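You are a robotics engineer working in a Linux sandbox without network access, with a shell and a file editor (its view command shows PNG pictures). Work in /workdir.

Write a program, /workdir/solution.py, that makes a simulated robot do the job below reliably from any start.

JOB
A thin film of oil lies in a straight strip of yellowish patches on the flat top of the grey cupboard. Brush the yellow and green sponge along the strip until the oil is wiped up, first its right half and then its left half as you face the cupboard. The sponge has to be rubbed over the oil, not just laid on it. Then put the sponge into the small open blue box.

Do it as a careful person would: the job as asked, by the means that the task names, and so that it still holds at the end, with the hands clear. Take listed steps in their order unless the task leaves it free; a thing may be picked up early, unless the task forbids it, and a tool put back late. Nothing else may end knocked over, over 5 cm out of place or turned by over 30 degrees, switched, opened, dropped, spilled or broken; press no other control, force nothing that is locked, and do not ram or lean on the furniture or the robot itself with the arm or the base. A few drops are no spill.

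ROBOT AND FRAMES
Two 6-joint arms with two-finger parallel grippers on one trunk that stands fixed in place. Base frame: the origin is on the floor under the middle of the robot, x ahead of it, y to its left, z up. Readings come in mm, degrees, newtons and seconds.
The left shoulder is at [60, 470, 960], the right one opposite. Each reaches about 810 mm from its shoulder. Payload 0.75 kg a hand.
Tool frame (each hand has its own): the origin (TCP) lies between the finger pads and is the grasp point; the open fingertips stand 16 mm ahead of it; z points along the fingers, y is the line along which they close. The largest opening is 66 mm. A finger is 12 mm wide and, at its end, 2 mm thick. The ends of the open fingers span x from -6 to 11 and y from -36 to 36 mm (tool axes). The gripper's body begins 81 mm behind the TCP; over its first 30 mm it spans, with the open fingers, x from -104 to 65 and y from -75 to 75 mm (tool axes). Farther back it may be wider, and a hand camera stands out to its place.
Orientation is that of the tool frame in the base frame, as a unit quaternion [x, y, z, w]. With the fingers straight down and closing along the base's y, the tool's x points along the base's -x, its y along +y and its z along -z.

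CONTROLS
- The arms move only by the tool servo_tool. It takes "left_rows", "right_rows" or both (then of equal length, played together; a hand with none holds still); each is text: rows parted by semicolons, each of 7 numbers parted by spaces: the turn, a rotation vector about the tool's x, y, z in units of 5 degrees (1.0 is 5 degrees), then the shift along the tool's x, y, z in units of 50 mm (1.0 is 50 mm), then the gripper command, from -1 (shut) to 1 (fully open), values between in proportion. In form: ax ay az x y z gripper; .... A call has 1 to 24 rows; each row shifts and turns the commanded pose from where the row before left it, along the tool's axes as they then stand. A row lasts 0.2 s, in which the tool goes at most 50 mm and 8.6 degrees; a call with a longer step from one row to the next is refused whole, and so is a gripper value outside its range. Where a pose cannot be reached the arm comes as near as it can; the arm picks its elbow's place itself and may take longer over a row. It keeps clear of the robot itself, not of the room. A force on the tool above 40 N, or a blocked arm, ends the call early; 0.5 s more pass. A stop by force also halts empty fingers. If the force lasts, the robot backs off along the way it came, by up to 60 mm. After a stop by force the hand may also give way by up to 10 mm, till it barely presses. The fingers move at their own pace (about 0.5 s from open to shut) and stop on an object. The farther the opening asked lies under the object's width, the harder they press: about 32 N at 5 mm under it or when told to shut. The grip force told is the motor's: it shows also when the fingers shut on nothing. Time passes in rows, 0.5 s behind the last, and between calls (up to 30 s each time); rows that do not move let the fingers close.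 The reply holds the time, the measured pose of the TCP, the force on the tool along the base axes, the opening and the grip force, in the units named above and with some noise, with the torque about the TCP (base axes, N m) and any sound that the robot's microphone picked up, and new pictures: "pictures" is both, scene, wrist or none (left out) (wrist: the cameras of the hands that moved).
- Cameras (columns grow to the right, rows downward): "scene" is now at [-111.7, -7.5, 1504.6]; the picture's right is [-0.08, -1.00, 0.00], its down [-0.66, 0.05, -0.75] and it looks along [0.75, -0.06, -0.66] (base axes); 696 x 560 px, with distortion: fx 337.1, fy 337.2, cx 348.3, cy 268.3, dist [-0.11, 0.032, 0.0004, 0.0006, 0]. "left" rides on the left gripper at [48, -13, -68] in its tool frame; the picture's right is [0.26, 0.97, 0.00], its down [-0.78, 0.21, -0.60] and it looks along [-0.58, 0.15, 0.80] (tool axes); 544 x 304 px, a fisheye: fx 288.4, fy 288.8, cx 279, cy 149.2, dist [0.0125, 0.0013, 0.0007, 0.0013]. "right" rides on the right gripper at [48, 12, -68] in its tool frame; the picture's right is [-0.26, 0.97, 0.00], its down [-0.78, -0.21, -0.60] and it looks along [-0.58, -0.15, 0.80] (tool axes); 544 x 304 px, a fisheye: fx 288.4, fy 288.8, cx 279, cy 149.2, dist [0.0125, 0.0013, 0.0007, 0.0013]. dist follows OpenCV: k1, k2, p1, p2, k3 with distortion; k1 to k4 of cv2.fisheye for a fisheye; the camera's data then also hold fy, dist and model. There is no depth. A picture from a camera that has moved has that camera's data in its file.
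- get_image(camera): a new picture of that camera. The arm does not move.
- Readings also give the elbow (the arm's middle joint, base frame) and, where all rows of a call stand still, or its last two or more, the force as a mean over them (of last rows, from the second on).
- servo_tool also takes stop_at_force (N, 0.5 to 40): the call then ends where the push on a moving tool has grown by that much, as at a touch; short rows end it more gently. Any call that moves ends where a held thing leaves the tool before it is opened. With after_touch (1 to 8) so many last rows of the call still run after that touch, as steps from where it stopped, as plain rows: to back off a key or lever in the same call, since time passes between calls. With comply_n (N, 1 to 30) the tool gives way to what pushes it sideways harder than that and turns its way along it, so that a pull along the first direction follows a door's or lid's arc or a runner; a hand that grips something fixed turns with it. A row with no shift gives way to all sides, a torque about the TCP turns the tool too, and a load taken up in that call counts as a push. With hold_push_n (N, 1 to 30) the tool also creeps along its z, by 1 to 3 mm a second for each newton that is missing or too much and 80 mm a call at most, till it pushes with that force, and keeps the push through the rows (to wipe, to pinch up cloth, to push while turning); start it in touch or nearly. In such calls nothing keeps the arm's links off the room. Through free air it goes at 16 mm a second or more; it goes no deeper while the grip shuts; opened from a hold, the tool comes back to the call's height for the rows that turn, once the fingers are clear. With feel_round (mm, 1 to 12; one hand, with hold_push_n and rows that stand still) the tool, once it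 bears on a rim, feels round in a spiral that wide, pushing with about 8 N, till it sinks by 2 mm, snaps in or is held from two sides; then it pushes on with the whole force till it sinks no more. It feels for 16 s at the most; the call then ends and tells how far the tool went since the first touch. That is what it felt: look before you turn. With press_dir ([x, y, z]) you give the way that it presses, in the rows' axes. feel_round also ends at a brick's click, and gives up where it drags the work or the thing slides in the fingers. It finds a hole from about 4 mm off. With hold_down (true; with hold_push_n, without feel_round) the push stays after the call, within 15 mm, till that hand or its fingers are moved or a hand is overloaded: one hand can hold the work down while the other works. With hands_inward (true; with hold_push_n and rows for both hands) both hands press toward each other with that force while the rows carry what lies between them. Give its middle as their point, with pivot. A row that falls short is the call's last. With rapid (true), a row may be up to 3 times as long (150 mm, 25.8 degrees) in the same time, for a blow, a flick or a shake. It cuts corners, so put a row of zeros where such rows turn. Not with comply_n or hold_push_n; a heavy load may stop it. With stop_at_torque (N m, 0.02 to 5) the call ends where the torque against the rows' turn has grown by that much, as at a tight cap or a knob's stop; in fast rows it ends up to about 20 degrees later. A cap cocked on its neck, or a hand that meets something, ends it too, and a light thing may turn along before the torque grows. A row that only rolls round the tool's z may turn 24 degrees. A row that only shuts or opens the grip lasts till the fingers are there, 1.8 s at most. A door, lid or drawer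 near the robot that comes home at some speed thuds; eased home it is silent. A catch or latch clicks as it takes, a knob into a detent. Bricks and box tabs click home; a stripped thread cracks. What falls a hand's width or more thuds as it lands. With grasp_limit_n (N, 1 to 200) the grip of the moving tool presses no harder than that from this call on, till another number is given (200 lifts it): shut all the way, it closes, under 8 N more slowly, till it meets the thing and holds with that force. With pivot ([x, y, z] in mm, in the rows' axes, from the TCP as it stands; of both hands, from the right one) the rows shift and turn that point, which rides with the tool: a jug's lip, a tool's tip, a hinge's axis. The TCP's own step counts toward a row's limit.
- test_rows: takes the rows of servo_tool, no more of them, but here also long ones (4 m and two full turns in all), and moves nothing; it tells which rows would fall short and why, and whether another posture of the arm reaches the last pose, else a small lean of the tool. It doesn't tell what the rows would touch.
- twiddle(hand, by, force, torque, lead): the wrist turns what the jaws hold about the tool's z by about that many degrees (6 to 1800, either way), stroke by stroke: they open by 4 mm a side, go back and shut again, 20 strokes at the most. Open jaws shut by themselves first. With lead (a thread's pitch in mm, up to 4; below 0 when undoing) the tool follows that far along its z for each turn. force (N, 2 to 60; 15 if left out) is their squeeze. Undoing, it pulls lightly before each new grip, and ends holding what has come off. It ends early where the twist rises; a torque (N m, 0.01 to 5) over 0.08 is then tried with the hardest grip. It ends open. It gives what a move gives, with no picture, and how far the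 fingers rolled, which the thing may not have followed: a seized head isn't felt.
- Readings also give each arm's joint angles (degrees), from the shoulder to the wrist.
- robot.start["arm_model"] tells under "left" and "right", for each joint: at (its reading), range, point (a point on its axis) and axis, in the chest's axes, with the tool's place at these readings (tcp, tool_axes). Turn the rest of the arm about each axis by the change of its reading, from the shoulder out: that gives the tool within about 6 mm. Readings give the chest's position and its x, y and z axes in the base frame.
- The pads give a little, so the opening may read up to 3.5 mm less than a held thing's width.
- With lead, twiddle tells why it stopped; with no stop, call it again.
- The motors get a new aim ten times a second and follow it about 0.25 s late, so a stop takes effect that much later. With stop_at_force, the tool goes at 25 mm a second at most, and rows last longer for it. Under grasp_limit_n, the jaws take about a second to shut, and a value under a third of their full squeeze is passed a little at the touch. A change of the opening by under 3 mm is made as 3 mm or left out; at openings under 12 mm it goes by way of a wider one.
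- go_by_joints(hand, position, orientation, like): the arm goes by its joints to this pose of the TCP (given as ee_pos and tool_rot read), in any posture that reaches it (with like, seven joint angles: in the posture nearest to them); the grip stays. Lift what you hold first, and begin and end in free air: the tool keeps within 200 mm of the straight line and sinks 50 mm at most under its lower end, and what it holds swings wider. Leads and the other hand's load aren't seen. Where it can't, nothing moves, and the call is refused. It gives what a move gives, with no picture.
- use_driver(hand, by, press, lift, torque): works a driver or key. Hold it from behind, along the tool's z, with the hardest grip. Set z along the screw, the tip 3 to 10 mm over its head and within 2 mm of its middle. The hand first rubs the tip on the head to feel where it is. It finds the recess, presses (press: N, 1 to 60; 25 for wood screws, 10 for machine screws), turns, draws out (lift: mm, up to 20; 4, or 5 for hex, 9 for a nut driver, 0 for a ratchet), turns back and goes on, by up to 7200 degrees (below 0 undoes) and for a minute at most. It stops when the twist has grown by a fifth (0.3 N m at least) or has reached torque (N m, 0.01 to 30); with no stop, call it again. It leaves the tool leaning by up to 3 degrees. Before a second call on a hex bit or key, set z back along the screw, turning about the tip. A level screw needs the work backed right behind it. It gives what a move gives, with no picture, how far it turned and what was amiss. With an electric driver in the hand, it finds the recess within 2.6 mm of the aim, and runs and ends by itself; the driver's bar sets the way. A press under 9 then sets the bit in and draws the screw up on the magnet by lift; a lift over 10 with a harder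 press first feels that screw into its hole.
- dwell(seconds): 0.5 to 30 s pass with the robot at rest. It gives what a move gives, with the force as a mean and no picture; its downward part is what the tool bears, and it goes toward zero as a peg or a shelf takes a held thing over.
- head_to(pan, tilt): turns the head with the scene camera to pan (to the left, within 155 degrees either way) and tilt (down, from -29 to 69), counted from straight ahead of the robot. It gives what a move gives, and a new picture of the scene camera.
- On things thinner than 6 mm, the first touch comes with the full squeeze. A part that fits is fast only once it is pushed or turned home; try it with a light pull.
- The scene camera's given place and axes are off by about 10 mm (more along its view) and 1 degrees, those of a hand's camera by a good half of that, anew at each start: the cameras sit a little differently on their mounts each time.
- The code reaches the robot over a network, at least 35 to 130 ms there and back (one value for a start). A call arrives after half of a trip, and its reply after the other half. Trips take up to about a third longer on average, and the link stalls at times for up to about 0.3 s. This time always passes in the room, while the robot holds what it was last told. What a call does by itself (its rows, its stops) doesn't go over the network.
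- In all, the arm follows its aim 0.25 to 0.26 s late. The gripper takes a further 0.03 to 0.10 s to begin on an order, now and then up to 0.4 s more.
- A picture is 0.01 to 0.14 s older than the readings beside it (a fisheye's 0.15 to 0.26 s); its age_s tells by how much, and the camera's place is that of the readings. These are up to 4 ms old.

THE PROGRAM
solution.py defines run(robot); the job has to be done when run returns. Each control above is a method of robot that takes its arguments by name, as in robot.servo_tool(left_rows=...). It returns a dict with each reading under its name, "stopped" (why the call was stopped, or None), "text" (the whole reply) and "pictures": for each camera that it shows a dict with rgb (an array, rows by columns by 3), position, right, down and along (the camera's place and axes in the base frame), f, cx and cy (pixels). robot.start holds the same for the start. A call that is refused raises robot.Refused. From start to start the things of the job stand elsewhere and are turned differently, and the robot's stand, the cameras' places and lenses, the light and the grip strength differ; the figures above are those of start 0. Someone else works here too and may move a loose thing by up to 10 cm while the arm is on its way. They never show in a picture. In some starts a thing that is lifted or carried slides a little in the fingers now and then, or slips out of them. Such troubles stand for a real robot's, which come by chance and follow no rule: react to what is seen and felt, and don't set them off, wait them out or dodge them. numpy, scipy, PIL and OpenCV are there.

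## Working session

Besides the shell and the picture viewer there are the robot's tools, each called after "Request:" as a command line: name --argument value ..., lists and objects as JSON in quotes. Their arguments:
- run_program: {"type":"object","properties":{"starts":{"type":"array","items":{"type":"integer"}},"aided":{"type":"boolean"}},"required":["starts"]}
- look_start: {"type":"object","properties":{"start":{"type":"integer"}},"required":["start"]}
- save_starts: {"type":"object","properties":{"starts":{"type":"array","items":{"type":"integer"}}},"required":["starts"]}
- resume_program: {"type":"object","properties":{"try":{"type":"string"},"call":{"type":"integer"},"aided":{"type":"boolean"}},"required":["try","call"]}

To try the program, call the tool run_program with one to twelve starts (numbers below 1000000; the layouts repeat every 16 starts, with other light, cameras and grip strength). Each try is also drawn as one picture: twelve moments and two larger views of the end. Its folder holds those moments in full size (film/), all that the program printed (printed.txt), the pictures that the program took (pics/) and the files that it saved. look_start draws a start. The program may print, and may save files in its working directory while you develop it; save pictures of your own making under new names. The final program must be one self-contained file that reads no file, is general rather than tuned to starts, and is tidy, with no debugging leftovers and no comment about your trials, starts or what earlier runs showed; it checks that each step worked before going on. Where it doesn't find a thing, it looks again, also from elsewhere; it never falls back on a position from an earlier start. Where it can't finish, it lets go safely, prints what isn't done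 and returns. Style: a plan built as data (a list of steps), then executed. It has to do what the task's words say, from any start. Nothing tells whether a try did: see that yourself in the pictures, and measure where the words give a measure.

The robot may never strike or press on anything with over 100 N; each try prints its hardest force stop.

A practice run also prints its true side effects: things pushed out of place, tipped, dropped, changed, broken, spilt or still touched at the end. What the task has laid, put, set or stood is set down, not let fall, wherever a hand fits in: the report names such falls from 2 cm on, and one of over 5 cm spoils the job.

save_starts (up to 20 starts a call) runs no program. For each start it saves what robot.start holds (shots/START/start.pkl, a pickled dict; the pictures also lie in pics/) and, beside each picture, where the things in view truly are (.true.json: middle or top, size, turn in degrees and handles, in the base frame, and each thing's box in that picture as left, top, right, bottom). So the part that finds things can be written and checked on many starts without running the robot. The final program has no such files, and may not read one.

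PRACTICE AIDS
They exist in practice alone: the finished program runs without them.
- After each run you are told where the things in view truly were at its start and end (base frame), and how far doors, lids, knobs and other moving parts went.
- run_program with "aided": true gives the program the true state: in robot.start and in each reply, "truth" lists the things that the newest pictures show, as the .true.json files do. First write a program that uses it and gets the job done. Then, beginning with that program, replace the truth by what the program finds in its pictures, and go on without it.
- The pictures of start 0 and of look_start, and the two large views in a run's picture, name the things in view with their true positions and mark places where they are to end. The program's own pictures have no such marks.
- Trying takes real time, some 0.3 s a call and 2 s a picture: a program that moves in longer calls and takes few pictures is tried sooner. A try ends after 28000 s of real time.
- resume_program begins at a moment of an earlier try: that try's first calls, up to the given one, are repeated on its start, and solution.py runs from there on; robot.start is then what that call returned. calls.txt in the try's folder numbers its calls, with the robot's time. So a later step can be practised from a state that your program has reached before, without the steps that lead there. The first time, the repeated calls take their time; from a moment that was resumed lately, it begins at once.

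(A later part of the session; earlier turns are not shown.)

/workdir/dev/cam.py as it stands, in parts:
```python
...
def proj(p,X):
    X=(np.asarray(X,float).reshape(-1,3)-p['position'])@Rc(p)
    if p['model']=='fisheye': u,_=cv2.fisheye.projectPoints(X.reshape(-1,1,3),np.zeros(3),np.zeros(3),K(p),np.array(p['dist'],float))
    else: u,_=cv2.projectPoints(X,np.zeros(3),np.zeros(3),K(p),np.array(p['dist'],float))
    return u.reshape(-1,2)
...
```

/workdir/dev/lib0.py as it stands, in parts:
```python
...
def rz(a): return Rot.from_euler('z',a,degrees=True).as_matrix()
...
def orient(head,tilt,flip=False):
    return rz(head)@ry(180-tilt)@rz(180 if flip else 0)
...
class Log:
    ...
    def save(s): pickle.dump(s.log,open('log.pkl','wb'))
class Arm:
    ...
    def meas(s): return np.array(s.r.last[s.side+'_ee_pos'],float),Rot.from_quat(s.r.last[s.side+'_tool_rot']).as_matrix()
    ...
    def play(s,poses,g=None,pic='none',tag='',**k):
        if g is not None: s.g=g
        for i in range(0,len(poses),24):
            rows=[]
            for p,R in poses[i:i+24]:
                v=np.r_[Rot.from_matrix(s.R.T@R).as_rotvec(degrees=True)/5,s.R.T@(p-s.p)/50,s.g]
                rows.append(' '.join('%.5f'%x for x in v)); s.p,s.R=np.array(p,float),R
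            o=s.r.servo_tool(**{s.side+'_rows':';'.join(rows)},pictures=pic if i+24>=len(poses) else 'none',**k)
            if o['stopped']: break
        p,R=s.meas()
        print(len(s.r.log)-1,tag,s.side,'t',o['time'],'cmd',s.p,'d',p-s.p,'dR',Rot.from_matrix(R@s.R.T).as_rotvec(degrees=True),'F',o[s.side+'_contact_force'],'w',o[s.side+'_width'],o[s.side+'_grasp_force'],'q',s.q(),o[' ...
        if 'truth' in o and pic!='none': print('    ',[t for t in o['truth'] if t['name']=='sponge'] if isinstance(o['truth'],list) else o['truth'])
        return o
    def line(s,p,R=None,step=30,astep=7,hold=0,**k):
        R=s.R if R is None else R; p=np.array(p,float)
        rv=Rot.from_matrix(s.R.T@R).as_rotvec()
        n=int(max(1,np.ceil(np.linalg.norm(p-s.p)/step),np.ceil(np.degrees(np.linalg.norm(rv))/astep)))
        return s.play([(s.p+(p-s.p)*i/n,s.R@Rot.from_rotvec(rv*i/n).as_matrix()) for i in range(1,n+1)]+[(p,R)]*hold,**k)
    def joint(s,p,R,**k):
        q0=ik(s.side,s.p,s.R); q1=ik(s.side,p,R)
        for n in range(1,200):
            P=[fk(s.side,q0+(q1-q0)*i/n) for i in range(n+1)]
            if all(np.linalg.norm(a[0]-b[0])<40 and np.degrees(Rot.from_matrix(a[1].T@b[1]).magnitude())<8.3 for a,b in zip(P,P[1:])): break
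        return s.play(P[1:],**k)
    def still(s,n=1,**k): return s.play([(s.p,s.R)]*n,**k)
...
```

```bash
cd /workdir; cat > dev/vis0.py <<'E'
from scipy.ndimage import map_coordinates
from scipy.optimize import least_squares
FINGER_EDGES=[((14.95,12.9,-10),(9.85,2,15.3),20),((9.8,0,15.3),(0,0,15.3),12),((0,0,15.3),(-13.9,3.66,-25),20)]
def turn(v): return Rot.from_rotvec(v,degrees=True).as_matrix()
def sample(g,u): return map_coordinates(g,[u[...,1],u[...,0]],order=1,mode='nearest')
class View:
    def __init__(s,pic,origin=None,axes=None):
        s.pic=pic; s.rgb=np.asarray(pic['rgb']); s.fish=pic.get('model')=='fisheye'
        s.K=np.array([[pic['f'],0,pic['cx']],[0,pic.get('fy',pic['f']),pic['cy']],[0,0,1.]]); s.dist=np.array(pic['dist'],float)
        s.o=np.array(pic['position'],float) if origin is None else origin
        s.M=np.array([pic['right'],pic['down'],pic['along']],float).T if axes is None else axes
    def lens(s,X):
        k=s.dist
        if s.fish:
            r=np.hypot(X[...,0],X[...,1])+1e-12; t=np.arctan2(r,X[...,2])
            d=t*(1+k[0]*t**2+k[1]*t**4+k[2]*t**6+k[3]*t**8)/r; x,y=X[...,0]*d,X[...,1]*d
        else:
            a,b=X[...,0]/X[...,2],X[...,1]/X[...,2]; r=a*a+b*b; d=1+k[0]*r+k[1]*r*r+k[4]*r**3
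            x,y=a*d+2*k[2]*a*b+k[3]*(r+2*a*a),b*d+k[2]*(r+2*b*b)+2*k[3]*a*b
        return np.stack([s.K[0,0]*x+s.K[0,2],s.K[1,1]*y+s.K[1,2]],-1)
    def project(s,X): return s.lens((np.asarray(X,float)-s.o)@s.M)
    def rays(s,uv):
        uv=np.asarray(uv,float).reshape(-1,1,2)
        n=(cv2.fisheye if s.fish else cv2).undistortPoints(uv,s.K,s.dist).reshape(-1,2)
        d=np.c_[n,np.ones(len(n))]@s.M.T
        return d/np.linalg.norm(d,axis=1)[:,None]
    def onz(s,uv,z):
        d=s.rays(uv); return s.o+d*((z-s.o[2])/d[:,2])[:,None]
def calibrate(pic,o,M,width):
    v=View(pic); P=[];T=[]
    for a,b,n in FINGER_EDGES:
        a,b=np.array(a),np.array(b); P.append(a+(b-a)*np.linspace(.1,.9,n)[:,None]); T.append(np.tile((b-a)/np.linalg.norm(b-a),(n,1)))
    P=np.vstack(P)+[0,width/2,0];T=np.vstack(T)
    P,T=np.vstack([P,P*[1,-1,1]]),np.vstack([T,T*[-1,1,-1]])
    def pr(c):
        A=turn(c[3:])@M; u=v.lens((P-o-c[:3])@A); t=v.lens((P+T*.1-o-c[:3])@A)-u; t/=np.linalg.norm(t,axis=1)[:,None]
        return u,np.c_[-t[:,1],t[:,0]]
    g=cv2.GaussianBlur(np.log(v.rgb.max(2).astype(np.float32)+30),(0,0),.8); lin=cv2.GaussianBlur(v.rgb.astype(np.float32).mean(2),(0,0),.8)
    G=np.mgrid[-14:14.1:1,-14:14.1:1,-21:21.1:2].reshape(3,-1).T@M.T
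    _,n=pr(np.zeros(6)); u=v.lens((P[None,::3]-o-G[:,None])@M); n=n[::3]
    sc=np.tanh((sample(g,u+3*n)-sample(g,u-3*n))/.25).mean(1); c=np.r_[G[sc.argmax()],0,0,0]
    for reach in (5,3,2):
        u,n=pr(c); U=u[:,None]+n[:,None]*np.arange(-reach,reach,.1)[None,:,None]
        e=U[np.arange(len(u)),np.abs(sample(lin,U+n[:,None])-sample(lin,U-n[:,None])).argmax(1)]
        r=least_squares(lambda c:np.r_[((pr(c)[0]-e)*n).sum(1),c/[10,10,15,1,1,1]],c,loss='soft_l1',f_scale=.5); c=r.x
    return o+c[:3],turn(c[3:])@M,(np.abs(r.fun[:-6])<.8).mean(),c
def greenness(rgb):
    f=cv2.GaussianBlur(rgb.astype(np.float32),(0,0),1.0)
    return (f[...,1]-np.maximum(f[...,0],f[...,2]))/(f[...,1]+12)
def rounded(hx,hy,r,z):
    a=np.radians(np.linspace(0,90,6)); q=np.c_[hx-r+r*np.cos(a),hy-r+r*np.sin(a)]
    q=np.vstack([q,q[::-1]*[-1,1],-q,q[::-1]*[1,-1]]); return np.c_[q,np.full(len(q),z)]
def outline(v):
    g=greenness(v.rgb); m=cv2.morphologyEx((g>.14).astype(np.uint8),cv2.MORPH_OPEN,np.ones((3,3)))
    cs,_=cv2.findContours(m,cv2.RETR_EXTERNAL,cv2.CHAIN_APPROX_NONE)
    if not cs: return None
    c=max(cs,key=cv2.contourArea)[:,0].astype(float)
    t=np.roll(c,-4,0)-np.roll(c,4,0); t/=np.linalg.norm(t,axis=1)[:,None]+1e-9; n=np.c_[-t[:,1],t[:,0]]
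    h,w=g.shape; k=(c[:,0]>3)&(c[:,1]>3)&(c[:,0]<w-4)&(c[:,1]<h-4); c,n=c[k],n[k]
    f=cv2.GaussianBlur(v.rgb.astype(np.float32),(0,0),.8)
    U=c[:,None]+n[:,None]*np.arange(-2,3.01,.2)[None,:,None]
    e=sum((sample(f[...,i],U+n[:,None])-sample(f[...,i],U-n[:,None]))**2 for i in range(3))
    return U[np.arange(len(c)),e.argmax(1)]
def hull_dist(pts,q):
    H=pts[cv2.convexHull(pts.astype(np.float32),returnPoints=False)[:,0]]
    t=np.roll(H,-1,0)-H; n=np.c_[t[:,1],-t[:,0]]/(np.linalg.norm(t,axis=1)[:,None]+1e-12)
    return (q@n.T-(H*n).sum(1)).max(1)
def fit_sponge(v,pivot,top=932.,dims=(45,30,6),free=False,guess=None):
    uv=outline(v)
    if uv is None or len(uv)<20: return None
    d=v.rays(uv); a=d.mean(0); a/=np.linalg.norm(a); b=np.cross(a,v.M[:,1]); b/=np.linalg.norm(b); B=np.c_[b,np.cross(a,b),a]
    flat=lambda X:(X@B)[:,:2]/np.maximum((X@B)[:,2:],1e-3)*v.K[0,0]
    q=flat(d)
    (cx,cy),(w,h),ang=cv2.minAreaRect(v.onz(uv,top)[:,:2].astype(np.float32))
    x0=np.r_[cx,cy,top,ang+(90 if h>w else 0),0,0]
    if guess is not None: x0[[0,1,3]]=guess
    def res(x):
        D=(x[6],dims[1],x[7]) if free else dims
        S=np.vstack([rounded(*D,0),rounded(*D,-6)])
        X=(S@rz(x[3]).T+x[:3]-pivot)@turn([x[4],x[5],0]).T+pivot
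        return np.r_[hull_dist(flat(X-v.o),q)]
    def rob(x):
        r=res(x); return np.r_[np.sign(r)*np.sqrt(np.log1p((r/sc)**2))*sc*np.sqrt(100/len(r)),(x[2]-top)/8,x[4:6]/3]
    x=np.r_[x0,dims[0],dims[2]] if free else x0
    for sc in (5,1): x=least_squares(rob,x,diff_step=None).x
    E=turn([x[4],x[5],0])
    return dict(x=x,p=E@(x[:3]-pivot)+pivot,R=E@rz(x[3]),rms=np.sqrt(np.median(res(x)**2)),inl=(np.abs(res(x))<1.5).mean())
def tool(o,side): return np.array(o[side+'_ee_pos'],float),Rot.from_quat(o[side+'_tool_rot']).as_matrix()
def mount(o,side):
    P,R=tool(o,side); v=View(o['pictures'][side]); return calibrate(v.pic,R.T@(v.o-P),Rot.from_matrix(R.T@v.M).as_matrix(),o[side+'_width'])
def hview(o,side,m):
    P,R=tool(o,side); return View(o['pictures'][side],P+R@m[0],R@m[1])
E
cat > dev/t2.py <<'E'
exec(open('dev/lib0.py').read()); exec(open('dev/vis0.py').read())
L=pickle.load(open('runs/002_start0/log.pkl','rb'))
for i in (0,4,12,34,37,38):
    t=time.time(); m=mount(L[i][2],'right'); print(i,m[0],m[2],m[3],time.time()-t)
for i in [12]+list(range(15,39)):
    o=L[i][2]; v=hview(o,'right',m); P,R=tool(o,'right')
    f=fit_sponge(v,P,free=True); t=time.time(); g=fit_sponge(v,P)
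    print(i,P,f['x'],round(f['rms'],2),'|',g['x'],g['p'],round(g['rms'],2),round(time.time()-t,2))
E
python3 dev/t2.py
```

```text
0 [ 51.    9.  -69.5] 0.9711538461538461 [ 4.4 -3.6 -1.4 -0.3  0.4  0.4] 0.5569324493408203
4 [ 50.6   8.8 -69.9] 0.9807692307692307 [ 4.  -3.9 -1.7 -0.4  0.7  0.3] 0.33823084831237793
12 [ 50.9   8.8 -69.6] 0.9903846153846154 [ 3.7 -4.3 -1.6 -0.3  0.3  0.4] 0.23206448554992676
34 [ 51.1   8.7 -69.6] 0.9903846153846154 [ 4.3 -4.6 -1.4 -0.5  0.1  0.3] 0.21437835693359375
37 [ 54.3   7.1 -76.4] 0.5865384615384616 [ 6.4 -4.6 -8.4 -2.3  0.3 -1.1] 0.25616025924682617
38 [ 51.    9.1 -69.5] 1.0 [ 4.2 -3.  -1.5 -0.4  0.3  0.5] 0.19638824462890625
12 [ 418.8 -273.4 1088.2] [ 422.7 -285.8  944.2  121.7    0.4    0.5   44.1    7.2] 0.23 | [ 429.5 -292.6  943.4  121.6    2.8    3. ] [ 421.9 -285.6  942.3] 0.3 0.08
15 [ 416.9 -276.4 1028.9] [ 416.4 -277.3  933.   124.1    0.5    0.3   44.     7. ] 0.21 | [ 421.7 -281.5  931.6  124.     2.5    3.2] [ 416.3 -277.2  931.3] 0.36 0.1
16 [ 416.7 -277.2  996.7] [ 416.6 -276.7  936.   124.3    0.5   -0.1   44.1    7.1] 0.22 | [ 419.7 -279.5  934.7  124.3    2.4    2.2] [ 417.3 -276.9  934.6] 0.38 0.1
17 [ 417.3 -277.3  981.3] [ 416.  -276.3  934.4  124.3    0.2   -0.3   44.     6.9] 0.22 | [ 418.6 -278.6  933.   124.2    2.     2. ] [ 416.9 -277.   933. ] 0.42 0.18
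18 [ 417.3 -277.2  977.8] [ 416.1 -276.5  939.5  124.4    0.7   -0.2   44.     6.7] 0.24 | [ 418.3 -278.1  938.3  124.3    2.     2. ] [ 416.9 -276.8  938.3] 0.47 0.09
19 [ 419.6 -276.8  977.5] [ 416.7 -276.6  939.5  124.3    0.7   -0.1   44.1    6.9] 0.24 | [ 418.8 -278.2  938.2  124.2    1.9    2.1] [ 417.4 -276.9  938.2] 0.44 0.08
20 [ 421.  -277.2  977.5] [ 416.7 -276.7  939.3  124.4    0.7   -0.1   44.1    6.8] 0.23 | [ 418.8 -278.1  937.9  124.3    1.7    2.1] [ 417.3 -276.9  938. ] 0.42 0.1
21 [ 423.2 -276.5  977.6] [ 416.7 -276.7  939.4  124.4    0.5   -0.1   44.1    6.9] 0.22 | [ 418.9 -278.   937.9  124.3    1.4    2.3] [ 417.3 -277.   938.1] 0.45 0.11
22 [ 423.1 -276.6  977.6] [ 416.7 -276.7  939.3  124.3    0.5    0.    44.1    6.9] 0.24 | [ 418.9 -278.2  937.8  124.2    1.6    2.3] [ 417.3 -277.1  938. ] 0.45 0.1
23 [ 422.6 -277.   976.9] [ 416.6 -276.8  939.3  124.3    0.6   -0.1   44.1    6.9] 0.22 | [ 418.8 -278.2  937.8  124.3    1.5    2.3] [ 417.3 -277.1  938. ] 0.43 0.13
24 [ 420.6 -277.4  974.6] [ 416.6 -276.5  939.1  124.3    0.6   -0.1   44.1    6.8] 0.24 | [ 418.6 -277.9  937.8  124.3    1.6    2.2] [ 417.2 -276.8  937.9] 0.45 0.11
25 [ 418.5 -277.4  972.1] [ 416.3 -276.3  939.   124.3    0.6   -0.1   44.1    6.9] 0.25 | [ 418.2 -277.7  937.7  124.2    1.7    2.1] [ 416.9 -276.7  937.8] 0.48 0.12
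26 [ 418.1 -276.6  972.2] [ 416.4 -276.3  939.2  124.2    0.6   -0.2   44.     6.9] 0.24 | [ 418.3 -277.8  937.9  124.1    1.9    2. ] [ 417.1 -276.7  937.9] 0.45 0.15
27 [ 417.1 -274.9  972.2] [ 416.2 -276.1  939.2  124.4    0.7   -0.4   44.     6.8] 0.23 | [ 418.1 -277.6  938.   124.2    1.8    1.8] [ 417.1 -276.5  937.9] 0.46 0.12
28 [ 417.  -273.9  972.2] [ 416.5 -276.1  939.   124.4    0.6   -0.2   44.1    6.8] 0.25 | [ 418.3 -277.5  937.9  124.2    1.7    2. ] [ 417.2 -276.5  937.8] 0.46 0.1
29 [ 416.2 -271.6  972.3] [ 416.5 -275.5  939.1  124.4    0.7   -0.2   44.     6.8] 0.23 | [ 418.3 -277.   938.1  124.2    1.9    1.9] [ 417.2 -275.9  937.9] 0.43 0.13
30 [ 416.3 -271.5  972.4] [ 416.6 -275.9  939.1  124.4    0.7   -0.3   44.     6.9] 0.25 | [ 418.4 -277.3  938.1  124.2    1.7    1.8] [ 417.4 -276.2  937.9] 0.42 0.14
31 [ 416.8 -273.   972.7] [ 416.5 -276.4  939.3  124.4    0.6   -0.3   44.     6.9] 0.25 | [ 418.3 -277.9  938.2  124.2    1.7    1.9] [ 417.2 -276.8  938.1] 0.42 0.12
32 [ 417.3 -273.8  972.4] [ 416.4 -276.   939.1  124.3    0.7   -0.1   44.     6.9] 0.25 | [ 418.3 -277.4  938.   124.2    1.8    2. ] [ 417.1 -276.4  937.9] 0.45 0.16
33 [ 418.  -276.3  971.7] [ 416.4 -276.6  938.7  124.5    0.5   -0.1   44.     6.8] 0.23 | [ 418.3 -277.9  937.4  124.4    1.6    2.1] [ 417.1 -277.   937.4] 0.49 0.14
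34 [ 416.6 -276.9  983.7] [ 417.3 -275.   940.4  124.7   -2.6    0.5   44.9    7.4] 0.27 | [ 418.1 -275.1  940.2  124.6   -2.7    1.2] [ 417.2 -277.2  940.1] 0.3 0.13
35 [ 417.9 -277.1 1000.2] [ 418.  -277.4  942.6  123.9    2.8    0.7   44.1    7. ] 0.22 | [ 420.6 -278.2  940.7  124.     3.3    2.8] [ 417.6 -274.8  940.7] 0.63 0.14
36 [ 418.3 -277.2 1024.3] [ 416.2 -276.4  943.8  124.5   -1.6   -0.6   44.2    6.7] 0.23 | [ 419.4 -278.7  943.   124.2   -0.4    1.3] [ 417.6 -279.3  943.1] 0.35 0.16
37 [ 418.  -276.9 1028.7] [ 422.5 -283.9  941.5  126.4   -0.6    2.3   42.7    5.7] 0.21 | [ 424.  -285.9  941.5  126.4   -0.6    2.4] [ 420.4 -286.8  941.4] 0.21 0.1
38 [ 418.3 -276.4 1028.3] [ 413.7 -281.8  941.2  121.    -1.     1.    44.     7.3] 0.24 | [ 411.2 -281.8  938.3  120.4   -0.8   -1.1] [ 412.9 -283.   938.3] 0.42 0.15
```

```bash
cd /workdir; sed -i 's/dims=(45,30,6)/dims=(47,32,7.4)/' dev/vis0.py; cat > dev/g0.py <<'E'
TIP=np.array([5,0,15.3])
def truth(o):
    t=[t for t in o.get('truth',[]) if t['name']=='sponge']
    return (t[0]['centre'],t[0]['corners'],t[0]['top_z']) if t else None
def look(A,m,head):
    o=A.r.get_image(camera=A.side); P,R=A.meas()
    v=View(o['pictures'][A.side],P+R@m[0],R@m[1]); f=fit_sponge(v,P)
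    if np.cos(np.radians(f['x'][3]-head))<0: f['R']=f['R']@rz(180)
    tip=f['R'].T@(P+R@TIP-f['p']); y=f['R'].T@R[:,1]
    print('   look',f['x'],round(f['rms'],2),'tip',tip,'yaw/roll',np.degrees(y[[0,2]]/y[1]),truth(o))
    return f
def aim(A,f,off,tilt,flip,rot=True,**k):
    P,R=A.meas(); Rt=f['R']@orient(0,tilt,flip) if rot else R; Pt=f['p']+f['R']@off-Rt@TIP
    return A.line(A.p+Pt-P,Rt@R.T@A.R,hold=1,**k)
E
cat > dev/e2.py <<'E'
def exp(r):
    A=Arm(r,'right'); B=Arm(r,'left')
    m=mount(r.start,'right')
    r.head_to(pan=-15,tilt=45)
    c=np.array([417,-277,916.])
    A.joint(c+[0,0,120],orient(120,20,True),hold=2)
    print(r.get_image(camera='right').keys())
    for h in (25,15,10,6,4):
        f=look(A,m,120); aim(A,f,[0,0,h],20,True,step=15)
    f=look(A,m,120)
    for i in range(6):
        A.line(A.p-[0,0,4],hold=1); look(A,m,120)
    r.get_image(camera='scene')
    for w in (62,58,54,50,40,30):
        A.still(3,g=w/33-1,pic='wrist')
    A.line(A.p+[0,0,60],pic='both',step=10)
E
cat dev/lib0.py dev/vis0.py dev/g0.py dev/e2.py > solution.py
cat > dev/sheet.py <<'E'
import pickle,sys,numpy as np,cv2,glob
from PIL import Image
d=sorted(glob.glob('runs/%03d_*'%int(sys.argv[1])))[0]; cam=sys.argv[2]
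L=pickle.load(open(d+'/log.pkl','rb'))
sel=[int(a) for a in sys.argv[3].split(',')] if len(sys.argv)>3 and ',' in sys.argv[3] else range(*(map(int,sys.argv[3].split(':')) if len(sys.argv)>3 else (1,len(L))))
ims=[]
for i in sel:
    if i>=len(L): break
    for k,p in (L[i][2].get('pictures') or {}).items():
        if cam=='all' or k==cam or (cam=='hand' and k!='scene'):
            im=p['rgb'].copy()
            if k=='scene':
                sys.path.insert(0,'dev'); from cam import proj
                c=proj(p,[[470,40,940]])[0].astype(int); w=int(p['f']*.5); h=w*304//544
                im=cv2.getRectSubPix(im,(2*w,2*h),(float(c[0]),float(c[1]))); im=cv2.resize((255*(im/255.)**.7).astype(np.uint8),(544,304),interpolation=cv2.INTER_CUBIC)
            cv2.putText(im,f'{i} {k}',(5,20),0,.7,(255,255,0),2); ims.append(im)
n=3 if len(ims)<=9 else 4
while len(ims)%n: ims.append(ims[0]*0)
im=np.vstack([np.hstack(ims[i:i+n]) for i in range(0,len(ims),n)])
if n==4: im=cv2.resize(im,None,fx=.7,fy=.7,interpolation=cv2.INTER_AREA)
Image.fromarray(im).save('dev/a.png')
E
```

```text
(no output)
```

Request:
run_program --starts '[0]' --aided true

```text
start 0: the program ran to its end; ended at 32 s after 34 calls; force stops 0; side effects: sponge is still touched; sponge was laid on the spill, not wiped over it; picture: runs/003_start0/film.png
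truly, at the start (base frame, mm): sponge middle [417.0, -277.0, 916.0]; sample box middle [483.0, 262.0, 940.0], turned -15.0 degrees
truly, at the end (base frame, mm): sponge middle [414.0, -277.0, 960.0]; sample box middle [483.0, 262.0, 940.0], turned -15.0 degrees
one
     [{'name': 'sponge', 'centre': [417.0, -277.0, 916.0], 'corners': [[368.0, -253.0, 929.0], [413.0, -331.0, 919.0], [465.0, -301.0, 903.0], [420.0, -223.0, 903.0]], 'top_z': 932.0}]
29  right t 25.9 cmd [ 419.8 -285.5  920.5] d [0.1 0.1 2.8] dR [ 0.8 -0.3 -0.2] F [-1.5, -1.4, 3.0] w 56.7 2.9 q [17.8 16.4 97.2 20.2 72.8 66.1] None
     [{'name': 'sponge', 'centre': [416.0, -277.0, 916.0], 'corners': [[368.0, -253.0, 929.0], [413.0, -331.0, 903.0], [465.0, -301.0, 903.0], [420.0, -223.0, 903.0]], 'top_z': 932.0}]
30  right t 27.1 cmd [ 419.8 -285.5  920.5] d [0.1 0.1 2.8] dR [ 0.8 -0.2 -0.3] F [-4.7, -1.7, -2.7] w 53.1 4.3 q [17.8 16.4 97.2 20.2 72.8 66.1] stopped in row 2 (right hand): the held thing left the tool; the commanded pose is now the measured one
     [{'name': 'sponge', 'centre': [417.0, -277.0, 916.0], 'corners': [[368.0, -253.0, 929.0], [412.0, -330.0, 903.0], [465.0, -301.0, 903.0], [421.0, -223.0, 903.0]], 'top_z': 932.0}]
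31  right t 28.2 cmd [ 419.8 -285.5  920.5] d [0.2 0.2 2.9] dR [ 0.8 -0.2 -0.3] F [-3.2, -1.1, 0.1] w 48.6 4.5 q [17.8 16.4 97.2 20.2 72.8 66.1] stopped in row 1 (right hand): the held thing left the tool; the commanded pose is now the measured one
     [{'name': 'sponge', 'centre': [417.0, -277.0, 916.0], 'corners': [[368.0, -253.0, 903.0], [412.0, -330.0, 903.0], [465.0, -300.0, 903.0], [421.0, -223.0, 903.0]], 'top_z': 932.0}]
32  right t 29.6 cmd [ 419.8 -285.5  920.5] d [0.4 0.3 3.1] dR [ 0.7 -0.2 -0.2] F [-3.3, -2.5, 1.3] w 40.8 7.1 q [17.8 16.4 97.1 20.2 72.8 66.1] None
     [{'name': 'sponge', 'centre': [417.0, -277.0, 916.0], 'corners': [[369.0, -254.0, 903.0], [411.0, -329.0, 904.0], [465.0, -299.0, 904.0], [422.0, -223.0, 903.0]], 'top_z': 932.0}]
33  right t 30.7 cmd [ 419.8 -285.5  920.5] d [0.5 0.4 3.3] dR [ 0.8 -0.3 -0.2] F [-0.6, 0.8, 1.1] w 29.7 11.7 q [17.8 16.4 97.1 20.2 72.8 66.1] stopped in row 2 (right hand): the held thing left the tool; the commanded pose is now the measured one
     [{'name': 'sponge', 'centre': [417.0, -277.0, 916.0], 'corners': [[369.0, -255.0, 904.0], [410.0, -328.0, 905.0], [464.0, -297.0, 904.0], [423.0, -224.0, 904.0]], 'top_z': 933.0}]
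34  right t 32.4 cmd [ 419.8 -285.5  980.5] d [-1.9  0.  -8.9] dR [ 0.4  1.1 -0.1] F [0.3, 0.6, -8.3] w 29.4 10.3 q [17.9 13.9 91.2 19.5 82.1 69.4] None
     [{'name': 'sponge', 'centre': [414.0, -277.0, 960.0], 'corners': [[365.0, -257.0, 949.0], [406.0, -328.0, 950.0], [462.0, -295.0, 948.0], [421.0, -225.0, 947.0]], 'top_z': 980.0}]
```

```bash
cd /workdir; grep -v "^     \[" runs/003_start0/printed.txt | cut -c1-200; python3 dev/sheet.py 3 all 14,18,22,26,27,28,31,33,34
```

```text
2  right t 4.7 cmd [ 417. -277. 1036.] d [ 2.8 -0.9 -9.7] dR [0.3 1.4 0.3] F [15.5, 5.6, 2.2] w 66.0 0.0 q [18.3 12.2 83.1 20.2 90.2 77.3] None
dict_keys(['stopped', 'text', 'taken', 'truth', 'pictures'])
   look [ 416.7 -278.3  931.1  124.3    0.6    0.2] 0.22 tip [ 8.6 -3.3 82.6] yaw/roll [4.1 1.1] ([417.0, -277.0, 916.0], [[369.0, -253.0, 903.0], [414.0, -331.0, 903.0], [465.0, -301.0, 903.0], [421.
5  right t 6.5 cmd [ 419.3 -285.1  978.4] d [0.2 1.  5.3] dR [ 0.9 -0.1  0.2] F [1.4, 0.9, 5.5] w 66.0 0.0 q [17.6 12.1 91.4 20.2 81.4 69.2] None
   look [ 415.6 -278.1  931.   124.4    0.5   -0.3] 0.23 tip [ 2.8 -0.1 40. ] yaw/roll [ 0.2 -1.3] ([417.0, -277.0, 916.0], [[369.0, -253.0, 903.0], [414.0, -331.0, 903.0], [465.0, -301.0, 903.0], [42
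7  right t 7.8 cmd [ 421.1 -287.1  953.3] d [0.7 1.1 4.5] dR [ 0.9 -0.3 -0.1] F [1.4, 0.9, 5.7] w 66.0 0.0 q [17.5 14.4 93.2 19.9 78.6 68.1] None
   look [ 415.2 -277.9  931.4  124.5    0.5   -0.6] 0.27 tip [-0.5 -0.9 13.7] yaw/roll [0.3 0.1] ([417.0, -277.0, 916.0], [[369.0, -253.0, 903.0], [414.0, -331.0, 903.0], [465.0, -301.0, 903.0], [421.
9  right t 8.8 cmd [ 420.2 -287.1  949.6] d [0.2 0.2 4.4] dR [ 0.9 -0.1 -0.3] F [1.8, 0.8, 5.5] w 66.0 0.0 q [17.5 14.4 93.9 19.9 78.  67.8] None
   look [ 415.2 -277.9  931.4  124.6    0.5   -0.7] 0.27 tip [-0.4  0.8  9.9] yaw/roll [0.2 0.2] ([417.0, -277.0, 916.0], [[369.0, -253.0, 903.0], [414.0, -331.0, 903.0], [465.0, -301.0, 903.0], [421.
11  right t 9.9 cmd [ 420.6 -286.2  945.7] d [ 0.9 -0.5  3.9] dR [ 0.8 -0.2 -0.2] F [1.9, -0.6, 6.5] w 66.0 0.1 q [17.5 14.8 94.2 19.9 77.2 67.2] None
   look [ 415.1 -277.8  931.7  124.4    0.4   -0.6] 0.28 tip [-1.  -0.3  5.2] yaw/roll [-0.1 -0.1] ([417.0, -277.0, 916.0], [[369.0, -253.0, 903.0], [414.0, -331.0, 903.0], [465.0, -301.0, 903.0], [42
13  right t 11.1 cmd [ 419.8 -285.5  944.5] d [ 0.4 -1.5  2.8] dR [ 0.9 -0.2 -0.1] F [1.9, 0.8, 6.2] w 66.0 0.0 q [17.5 14.8 94.7 19.9 76.8 67.2] None
   look [ 414.9 -277.7  931.9  124.4    0.3   -0.7] 0.3 tip [-0.7  0.9  2.8] yaw/roll [-0.1  0. ] ([417.0, -277.0, 916.0], [[369.0, -253.0, 903.0], [414.0, -331.0, 903.0], [465.0, -301.0, 903.0], [421
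15  right t 12.2 cmd [ 419.8 -285.5  940.5] d [ 0.7 -1.4  5.5] dR [ 0.9 -0.2 -0.1] F [1.2, -1.0, 6.4] w 66.0 0.0 q [17.6 14.8 94.9 19.9 76.5 67. ] None
   look [ 415.  -277.6  932.   124.5    0.2   -0.6] 0.33 tip [-0.8  0.7  1.4] yaw/roll [-0.1 -0. ] ([417.0, -277.0, 916.0], [[369.0, -253.0, 903.0], [414.0, -331.0, 903.0], [465.0, -301.0, 903.0], [42
17  right t 13.3 cmd [ 419.8 -285.5  936.5] d [ 1.5 -0.4  4.8] dR [ 0.9 -0.2 -0.1] F [1.4, -0.7, 5.4] w 66.0 0.0 q [17.6 15.3 95.1 20.  75.8 66.9] None
   look [ 415.2 -277.4  932.1  124.5    0.2   -0.7] 0.36 tip [-0.5 -0.2 -3.5] yaw/roll [-0.1  0. ] ([417.0, -277.0, 916.0], [[369.0, -253.0, 903.0], [414.0, -331.0, 903.0], [465.0, -301.0, 903.0], [42
19  right t 14.4 cmd [ 419.8 -285.5  932.5] d [ 1.  -0.6  5. ] dR [ 0.9 -0.2  0. ] F [2.0, -0.3, 6.2] w 66.0 0.0 q [17.6 15.5 95.6 20.  75.2 66.5] None
   look [ 415.1 -277.5  932.1  124.4    0.1   -0.7] 0.37 tip [-0.4  0.2 -7.2] yaw/roll [-0.3 -0. ] ([417.0, -277.0, 916.0], [[369.0, -253.0, 903.0], [414.0, -331.0, 903.0], [465.0, -301.0, 903.0], [42
21  right t 15.5 cmd [ 419.8 -285.5  928.5] d [ 0.7 -0.5  4.7] dR [ 0.9 -0.2  0. ] F [2.4, 0.7, 6.2] w 66.0 0.1 q [17.6 15.7 96.2 20.1 74.5 66.2] None
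   look [ 415.1 -277.2  932.2  124.4    0.1   -0.9] 0.4 tip [ -0.3   0.6 -11.6] yaw/roll [-0.3  0.1] ([417.0, -277.0, 916.0], [[369.0, -253.0, 903.0], [414.0, -331.0, 903.0], [465.0, -301.0, 903.0], [
23  right t 16.7 cmd [ 419.8 -285.5  924.5] d [0.9 0.2 4.6] dR [ 0.9 -0.2 -0.1] F [2.5, 0.0, 6.1] w 66.0 0.1 q [17.7 16.  96.5 20.2 73.8 66.2] None
   look [ 414.8 -277.1  931.6  124.5    0.1   -0.9] 0.4 tip [ -0.   -0.2 -15.1] yaw/roll [-0.1  0.1] ([417.0, -277.0, 916.0], [[369.0, -253.0, 903.0], [414.0, -331.0, 903.0], [465.0, -301.0, 903.0], [
25  right t 17.8 cmd [ 419.8 -285.5  920.5] d [1.2 0.3 5.2] dR [ 0.9 -0.2 -0.1] F [1.1, -0.4, 5.9] w 66.0 0.1 q [17.7 16.3 96.8 20.2 73.3 65.9] None
   look [ 415.2 -276.9  932.3  124.5    0.1   -1. ] 0.41 tip [ -0.1  -0.1 -19.1] yaw/roll [-0.2  0.2] ([417.0, -277.0, 916.0], [[369.0, -253.0, 903.0], [414.0, -331.0, 903.0], [465.0, -301.0, 903.0], 
28  right t 24.0 cmd [ 419.8 -285.5  920.5] d [ 0.2 -0.1  2.9] dR [ 0.9 -0.2 -0.1] F [2.1, 0.3, 4.3] w 62.4 1.0 q [17.7 16.4 97.2 20.3 72.8 65.8] None
29  right t 25.9 cmd [ 419.8 -285.5  920.5] d [0.1 0.1 2.8] dR [ 0.8 -0.3 -0.2] F [-1.5, -1.4, 3.0] w 56.7 2.9 q [17.8 16.4 97.2 20.2 72.8 66.1] None
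30  right t 27.1 cmd [ 419.8 -285.5  920.5] d [0.1 0.1 2.8] dR [ 0.8 -0.2 -0.3] F [-4.7, -1.7, -2.7] w 53.1 4.3 q [17.8 16.4 97.2 20.2 72.8 66.1] stopped in row 2 (right hand): the held thing left the
31  right t 28.2 cmd [ 419.8 -285.5  920.5] d [0.2 0.2 2.9] dR [ 0.8 -0.2 -0.3] F [-3.2, -1.1, 0.1] w 48.6 4.5 q [17.8 16.4 97.2 20.2 72.8 66.1] stopped in row 1 (right hand): the held thing left the 
32  right t 29.6 cmd [ 419.8 -285.5  920.5] d [0.4 0.3 3.1] dR [ 0.7 -0.2 -0.2] F [-3.3, -2.5, 1.3] w 40.8 7.1 q [17.8 16.4 97.1 20.2 72.8 66.1] None
33  right t 30.7 cmd [ 419.8 -285.5  920.5] d [0.5 0.4 3.3] dR [ 0.8 -0.3 -0.2] F [-0.6, 0.8, 1.1] w 29.7 11.7 q [17.8 16.4 97.1 20.2 72.8 66.1] stopped in row 2 (right hand): the held thing left the 
34  right t 32.4 cmd [ 419.8 -285.5  980.5] d [-1.9  0.  -8.9] dR [ 0.4  1.1 -0.1] F [0.3, 0.6, -8.3] w 29.4 10.3 q [17.9 13.9 91.2 19.5 82.1 69.4] None
```

View /workdir/dev/a.png

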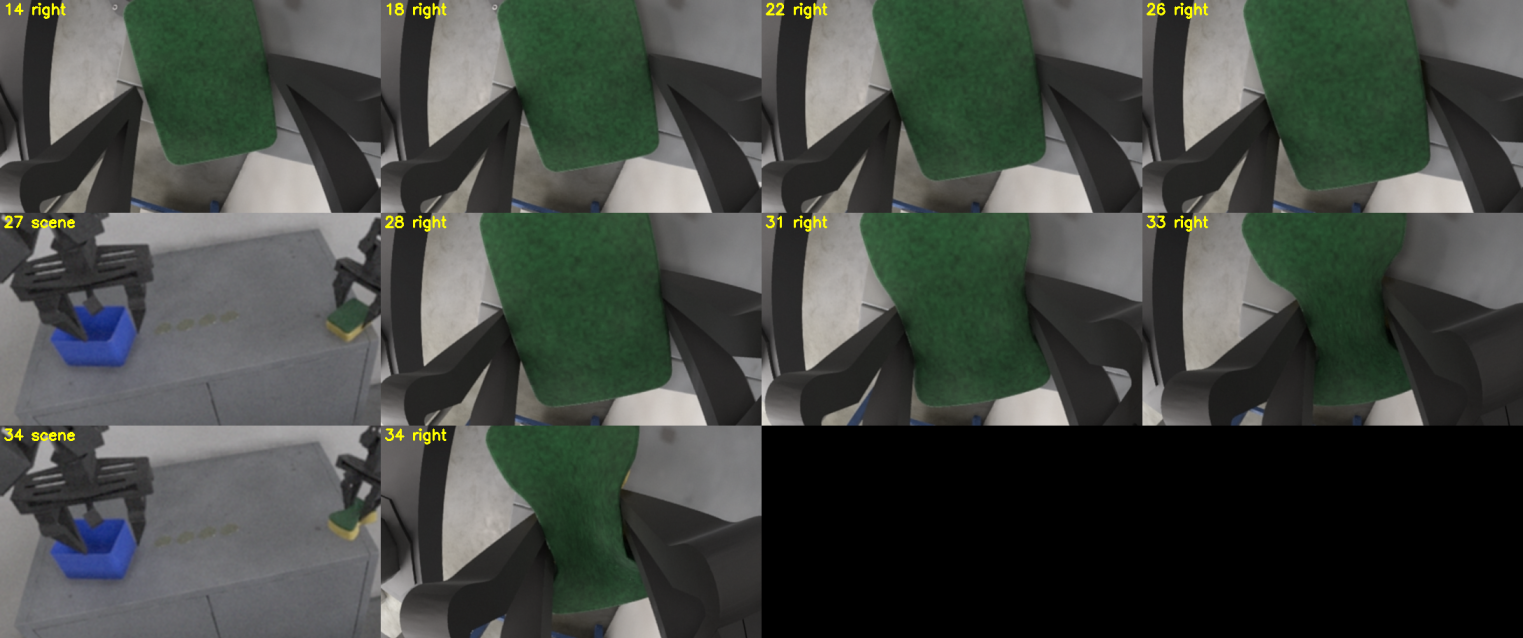

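```bash
cd /workdir; cat > dev/e3.py <<'E'
def exp(r):
    A=Arm(r,'right'); B=Arm(r,'left')
    m=mount(r.start,'right')
    r.head_to(pan=0,tilt=45)
    B.joint([480,190,1060],orient(-80,20,True))
    c=np.array([417,-277,916.])
    A.joint(c+[0,0,120],orient(120,35,True),hold=2)
    for h in (25,12,6,3,-6,-18):
        f=look(A,m,120); aim(A,f,[8,0,h],35,True,step=15)
    f=look(A,m,120)
    A.still(4,g=34/33-1,pic='wrist')
    P,R=A.meas(); z0=P[2]; rel=R.T@(f['p']-P); Rrel=R.T@f['R']
    A.line(A.p+[0,0,70],step=15)
    Rw=rz(50)@Rrel.T
    at=lambda y,z:np.array([514,y,932+z])-Rw@rel
    A.joint(at(-90,50),Rw,pic='both')
    A.line(at(-90,10),step=10,pic='wrist')
    for z in (5,0,-5,-10): A.line(at(-90,z),pic='wrist',hold=1)
    r.get_image(camera='left')
    for i in range(3):
        A.line(at(-45,-10),step=10,pic='wrist')
        A.line(at(0,-10),step=10,pic='wrist'); r.get_image(camera='left')
        A.line(at(-45,-10),step=10,pic='wrist')
        A.line(at(-95,-10),step=10,pic='both'); r.get_image(camera='left')
E
python3 - <<'E'
s=open('/workdir/dev/lib0.py').read()
s=s.replace("            if o['stopped']: break\n","            if o['stopped']:\n                s.p,s.R=s.meas(); break\n")
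s=s.replace("print('    ',[t for t in o['truth'] if t['name']=='sponge'] if isinstance(o['truth'],list) else o['truth'])","print('      T',truth(o))")
open('/workdir/dev/lib0.py','w').write(s)
s=open('/workdir/dev/g0.py').read()
s=s.replace("return (t[0]['centre'],t[0]['corners'],t[0]['top_z']) if t else None","return (np.array(t[0]['centre'],int).tolist(),np.array(t[0]['corners'],int).tolist(),t[0]['top_z']) if t else None")
open('/workdir/dev/g0.py','w').write(s)
E
cat dev/lib0.py dev/vis0.py dev/g0.py dev/e3.py > solution.py
```

```text
(no output)
```

Request:
run_program --starts '[0]' --aided true

```text
start 0: the program ran to its end; ended at 49 s after 43 calls; force stops 1, the hardest at 40 N; side effects: sponge was laid on the spill, not wiped over it; picture: runs/004_start0/film.png
truly, at the start (base frame, mm): sponge middle [417.0, -277.0, 916.0]; sample box middle [483.0, 262.0, 940.0], turned -15.0 degrees
truly, at the end (base frame, mm): sponge middle [410.0, -271.0, 933.0]; sample box middle [483.0, 262.0, 940.0], turned -15.0 degrees
33], [[372, -240, 952], [424, -318, 951], [449, -301, 914], [397, -224, 913]], 965.0)
30  right t 35.1 cmd [ 516.  -106.7  901.4] d [-7.8 24.1 37.4] dR [ 2.9 -2.6  1.2] F [10.2, 18.9, 22.2] w 33.9 0.0 q [ 23.4  42.8  70.5  71.7  69.2 152.1] None
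      T ([410, -271, 933], [[372, -240, 952], [424, -318, 951], [449, -301, 914], [397, -224, 913]], 965.0)
32  right t 37.0 cmd [516.  -56.7 901.4] d [ 10.2 -12.2  34.5] dR [ 1.1 -1.1 -1.8] F [-16.3, -17.7, 18.0] w 33.9 0.0 q [ 24.4  46.   64.   69.7  67.  159. ] None
      T ([410, -271, 933], [[372, -240, 952], [424, -318, 951], [449, -301, 914], [397, -224, 913]], 965.0)
33  right t 38.5 cmd [516.  -11.7 901.4] d [ 15.7 -15.1  34.3] dR [ 1.2 -1.9 -1.9] F [-15.1, -19.7, 18.9] w 33.9 0.1 q [ 28.2  51.4  53.7  68.2  65.  164.8] None
      T ([410, -271, 933], [[372, -240, 952], [424, -318, 951], [449, -301, 914], [397, -224, 913]], 965.0)
35  right t 40.2 cmd [516.  -56.7 901.4] d [-2.6 15.8 36.9] dR [ 2.7 -3.9  0.8] F [16.0, 17.6, 18.2] w 33.9 0.1 q [ 27.4  47.1  62.3  71.   66.  156.5] None
      T ([410, -271, 933], [[372, -240, 952], [424, -318, 951], [449, -301, 914], [397, -224, 913]], 965.0)
36  right t 41.9 cmd [ 516.  -106.7  901.4] d [-7.9 23.6 37.6] dR [ 2.9 -2.5  1.2] F [10.7, 19.2, 20.5] w 33.9 0.1 q [ 23.4  42.8  70.6  71.7  69.2 152.1] None
      T ([410, -271, 933], [[372, -240, 952], [424, -318, 951], [449, -301, 914], [397, -224, 913]], 965.0)
38  right t 43.8 cmd [516.  -56.7 901.4] d [  9.9 -12.4  34.6] dR [ 1.1 -1.1 -1.8] F [-17.2, -17.8, 19.8] w 33.9 0.1 q [ 24.4  45.9  64.2  69.8  67.  158.9] None
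      T ([410, -271, 933], [[372, -240, 952], [424, -318, 951], [449, -301, 914], [397, -224, 913]], 965.0)
39  right t 45.4 cmd [516.  -11.7 901.4] d [ 15.8 -15.5  34.5] dR [ 1.3 -2.1 -2. ] F [-14.8, -18.3, 17.3] w 33.9 0.1 q [ 28.1  51.2  54.   68.3  64.9 164.4] None
      T ([410, -271, 933], [[372, -240, 952], [424, -318, 951], [449, -301, 914], [397, -224, 913]], 965.0)
41  right t 47.0 cmd [516.  -56.7 901.4] d [-2.2 15.2 37.2] dR [ 2.8 -3.8  0.7] F [15.5, 17.5, 18.5] w 33.9 0.1 q [ 27.3  47.   62.4  71.1  66.  156.3] None
      T ([410, -271, 933], [[372, -240, 952], [424, -318, 951], [449, -301, 914], [397, -224, 913]], 965.0)
42  right t 48.8 cmd [ 516.  -106.7  901.4] d [-8.2 23.9 37.7] dR [ 3.1 -2.3  1.2] F [10.5, 18.4, 20.3] w 33.9 0.0 q [ 23.4  42.8  70.5  71.7  69.3 152.1] None
      T ([410, -271, 933], [[372, -240, 952], [424, -318, 951], [449, -301, 914], [397, -224, 913]], 965.0)
```

```bash
cd /workdir; head -40 runs/004_start0/printed.txt | cut -c1-230; python3 dev/sheet.py 4 all 6,8,10,12,14,16,17,19
```

```text
2  left t 5.1 cmd [ 480.  190. 1060.] d [-0.7 -1.   7.1] dR [-0.5 -0.4 -0.6] F [2.4, -2.9, 7.9] w 66.0 0.0 q [ 27.6  20.4  63.1  16.1  83.8 126.8] None
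3  right t 7.7 cmd [ 417. -277. 1036.] d [  0.5   0.  -10. ] dR [0.1 1.4 0.6] F [17.2, 4.0, 2.9] w 66.0 0.1 q [12.6 14.7 84.3 33.7 93.8 70.7] None
   look [ 418.8 -282.1  930.   123.     1.7    0.1] 0.23 tip [17.8 -1.9 86.2] yaw/roll [2.4 1.9] ([417, -277, 916], [[369, -253, 903], [414, -331, 903], [465, -301, 903], [421, -223, 929]], 932.0)
5  right t 9.6 cmd [ 420.9 -284.3  974.4] d [-1.4  0.3  2.4] dR [ 0.4 -0.3  0.1] F [1.9, 0.3, 5.2] w 66.0 0.0 q [11.3 15.9 92.2 34.2 85.3 61. ] None
   look [ 416.1 -277.1  931.9  124.2    0.8   -0.4] 0.25 tip [ 5.3  0.3 35.4] yaw/roll [ 1.7 -1.7] ([417, -277, 916], [[369, -253, 903], [414, -331, 903], [465, -301, 903], [421, -223, 929]], 932.0)
7  right t 11.0 cmd [ 420.3 -281.2  951.2] d [-0.3 -0.4  2.3] dR [ 0.8  0.3 -0.2] F [-7.5, -2.9, 2.3] w 66.0 0.0 q [12.  19.1 92.3 33.5 84.5 59.9] None
   look [ 416.2 -277.4  932.5  124.2    0.8   -0.7] 0.27 tip [ 7.4 -0.8 11.5] yaw/roll [0.3 0.6] ([417, -277, 916], [[369, -253, 903], [414, -331, 903], [465, -301, 903], [421, -223, 929]], 932.0)
9  right t 12.1 cmd [ 419.3 -281.   945.9] d [0.9 0.4 1.8] dR [ 1.   0.1 -0. ] F [3.8, 0.3, 4.4] w 66.0 0.0 q [12.3 19.1 93.1 33.1 83.  58.9] None
   look [ 416.  -277.3  932.2  124.2    0.8   -0.7] 0.3 tip [ 7.8 -1.6  5.8] yaw/roll [-0.1 -0.2] ([417, -277, 916], [[369, -253, 903], [414, -331, 903], [465, -301, 903], [421, -223, 929]], 932.0)
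11  right t 13.2 cmd [ 417.9 -281.6  943. ] d [1.  0.8 2.2] dR [1.  0.1 0. ] F [5.1, -0.9, 5.2] w 66.0 0.1 q [12.3 19.1 93.6 33.1 82.6 58.8] None
   look [ 415.2 -277.2  932.9  124.1    0.9   -1.7] 0.31 tip [ 7.9 -0.9  2.7] yaw/roll [-0.2  0.9] ([417, -277, 917], [[368, -253, 929], [413, -331, 929], [465, -301, 904], [421, -223, 904]], 933.0)
13  right t 14.3 cmd [ 417.2 -282.   934.4] d [0.2 0.5 1.6] dR [0.7 0.4 0. ] F [6.5, 1.5, 5.1] w 66.0 0.0 q [12.4 19.1 95.3 33.1 80.5 57.8] None
   look [ 412.3 -279.   935.2  124.1    4.4   -7.4] 0.53 tip [ 8.  -1.7 -8.7] yaw/roll [-0.1  7.1] ([415, -278, 919], [[366, -255, 928], [410, -332, 928], [465, -301, 911], [420, -223, 910]], 938.0)
15  right t 15.6 cmd [ 415.9 -282.8  924.9] d [-0.4  1.3 -6.4] dR [0.2 1.5 0.1] F [14.1, 2.6, -0.8] w 66.0 0.2 q [ 11.6  17.8 101.4  36.3  73.1  50.5] None
   look [ 404.  -282.   938.9  -45.1   50.1  -49.5] 0.46 tip [  4.6  -0.6 -27.1] yaw/roll [ 24.5 111.5] ([412, -270, 933], [[370, -244, 952], [431, -315, 951], [454, -295, 914], [393, -225, 912]], 965.0)
17  right t 17.6 cmd [ 415.9 -282.8  924.9] d [-0.1  1.6 -6. ] dR [0.4 1.4 0.3] F [13.3, 2.9, -1.8] w 33.9 0.5 q [ 11.5  17.7 101.5  36.5  73.   50. ] None
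      T ([409, -271, 933], [[369, -242, 951], [423, -318, 951], [449, -300, 916], [395, -224, 913]], 966.0)
18  right t 19.2 cmd [ 415.9 -282.8  994.9] d [ -1.7   0.2 -10.6] dR [ 0.3  1.8 -0. ] F [0.9, 1.0, -7.9] w 33.9 0.1 q [11.4 12.6 95.4 35.  82.2 57.1] None
19  right t 22.6 cmd [ 516.  -101.7  961.4] d [-2.9 -2.   2. ] dR [ 0.3 -0.1  0.3] F [-16.4, -8.2, 0.1] w 33.9 0.1 q [ 21.6  41.1  66.1  64.6  74.3 161.1] None
      T ([410, -271, 933], [[372, -240, 952], [424, -318, 951], [449, -301, 914], [397, -224, 913]], 965.0)
20  right t 24.0 cmd [ 516.  -101.7  921.4] d [ 0.5 -0.2 10.9] dR [ 0.8 -0.3 -0.1] F [-0.2, -0.9, 8.6] w 33.9 0.1 q [ 21.6  44.   67.3  66.4  72.2 156.9] None
      T ([410, -271, 933], [[372, -240, 952], [424, -318, 951], [449, -301, 914], [397, -224, 913]], 965.0)
21  right t 25.0 cmd [ 516.  -101.7  916.4] d [ 1.5 -0.4 16.6] dR [ 1.2 -0.1 -0.6] F [6.5, -1.5, 14.8] w 33.9 0.0 q [ 21.5  44.   67.4  66.9  72.1 156.9] None
      T ([410, -271, 933], [[372, -240, 952], [424, -318, 951], [449, -301, 914], [397, -224, 913]], 965.0)
22  right t 25.9 cmd [ 516.  -101.7  911.4] d [ 1.8 -0.4 21.9] dR [ 1.3 -0.1 -0.7] F [-4.2, -3.6, 16.1] w 33.9 0.1 q [ 21.4  44.   67.4  67.1  72.  156.9] None
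      T ([410, -271, 933], [[372, -240, 952], [424, -318, 951], [449, -301, 914], [397, -224, 913]], 965.0)
23  right t 27.0 cmd [ 516.  -101.7  906.4] d [ 2.8 -0.3 27.2] dR [ 1.5  0.1 -0.9] F [-1.6, -4.6, 20.4] w 33.9 0.0 q [ 21.4  44.   67.5  67.4  71.9 156.9] None
      T ([410, -271, 933], [[372, -240, 952], [424, -318, 951], [449, -301, 914], [397, -224, 913]], 965.0)
24  right t 28.0 cmd [ 516.  -101.7  901.4] d [ 3.3 -0.3 32.5] dR [ 1.6  0.1 -1.1] F [-11.1, -8.2, 23.5] w 33.9 0.1 q [ 21.4  44.   67.5  67.6  71.8 157. ] None
      T ([410, -271, 933], [[372, -240, 952], [424, -318, 951], [449, -301, 914], [397, -224, 913]], 965.0)
26  right t 29.2 cmd [526.1 -95.3 934.2] d [0. 0. 0.] dR [0. 0. 0.] F [7.7, 3.0, -0.4] w 33.9 0.1 q [ 21.8  45.3  65.2  67.7  71.  158.5] stopped in row 3 (right hand): the force on the tool passed its limit at 40 N (the readings 
      T ([410, -271, 933], [[372, -240, 952], [424, -318, 951], [449, -301, 914], [397, -224, 913]], 965.0)
27  right t 31.7 cmd [516.  -11.7 901.4] d [ 15.1 -17.   34.2] dR [ 1.2 -2.  -2. ] F [-13.1, -19.0, 19.4] w 33.9 0.0 q [ 28.   50.9  54.7  68.4  64.8 164.1] None
      T ([410, -271, 933], [[372, -240, 952], [424, -318, 951], [449, -301, 914], [397, -224, 913]], 965.0)
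29  right t 33.4 cmd [516.  -56.7 901.4] d [-1.6 14.9 37.1] dR [ 2.8 -4.   0.8] F [17.3, 19.0, 19.2] w 33.9 0.0 q [ 27.3  47.   62.4  71.   65.9 156.2] None
      T ([410, -271, 933], [[372, -240, 952], [424, -318, 951], [449, -301, 914], [397, -224, 913]], 965.0)
30  right t 35.1 cmd [ 516.  -106.7  901.4] d [-7.8 24.1 37.4] dR [ 2.9 -2.6  1.2] F [10.2, 18.9, 22.2] w 33.9 0.0 q [ 23.4  42.8  70.5  71.7  69.2 152.1] None
      T ([410, -271, 933], [[372, -240, 952], [424, -318, 951], [449, -301, 914], [397, -224, 913]], 965.0)
32  right t 37.0 cmd [516.  -56.7 901.4] d [ 10.2 -12.2  34.5] dR [ 1.1 -1.1 -1.8] F [-16.3, -17.7, 18.0] w 33.9 0.0 q [ 24.4  46.   64.   69.7  67.  159. ] None
      T ([410, -271, 933], [[372, -240, 952], [424, -318, 951], [449, -301, 914], [397, -224, 913]], 965.0)
```

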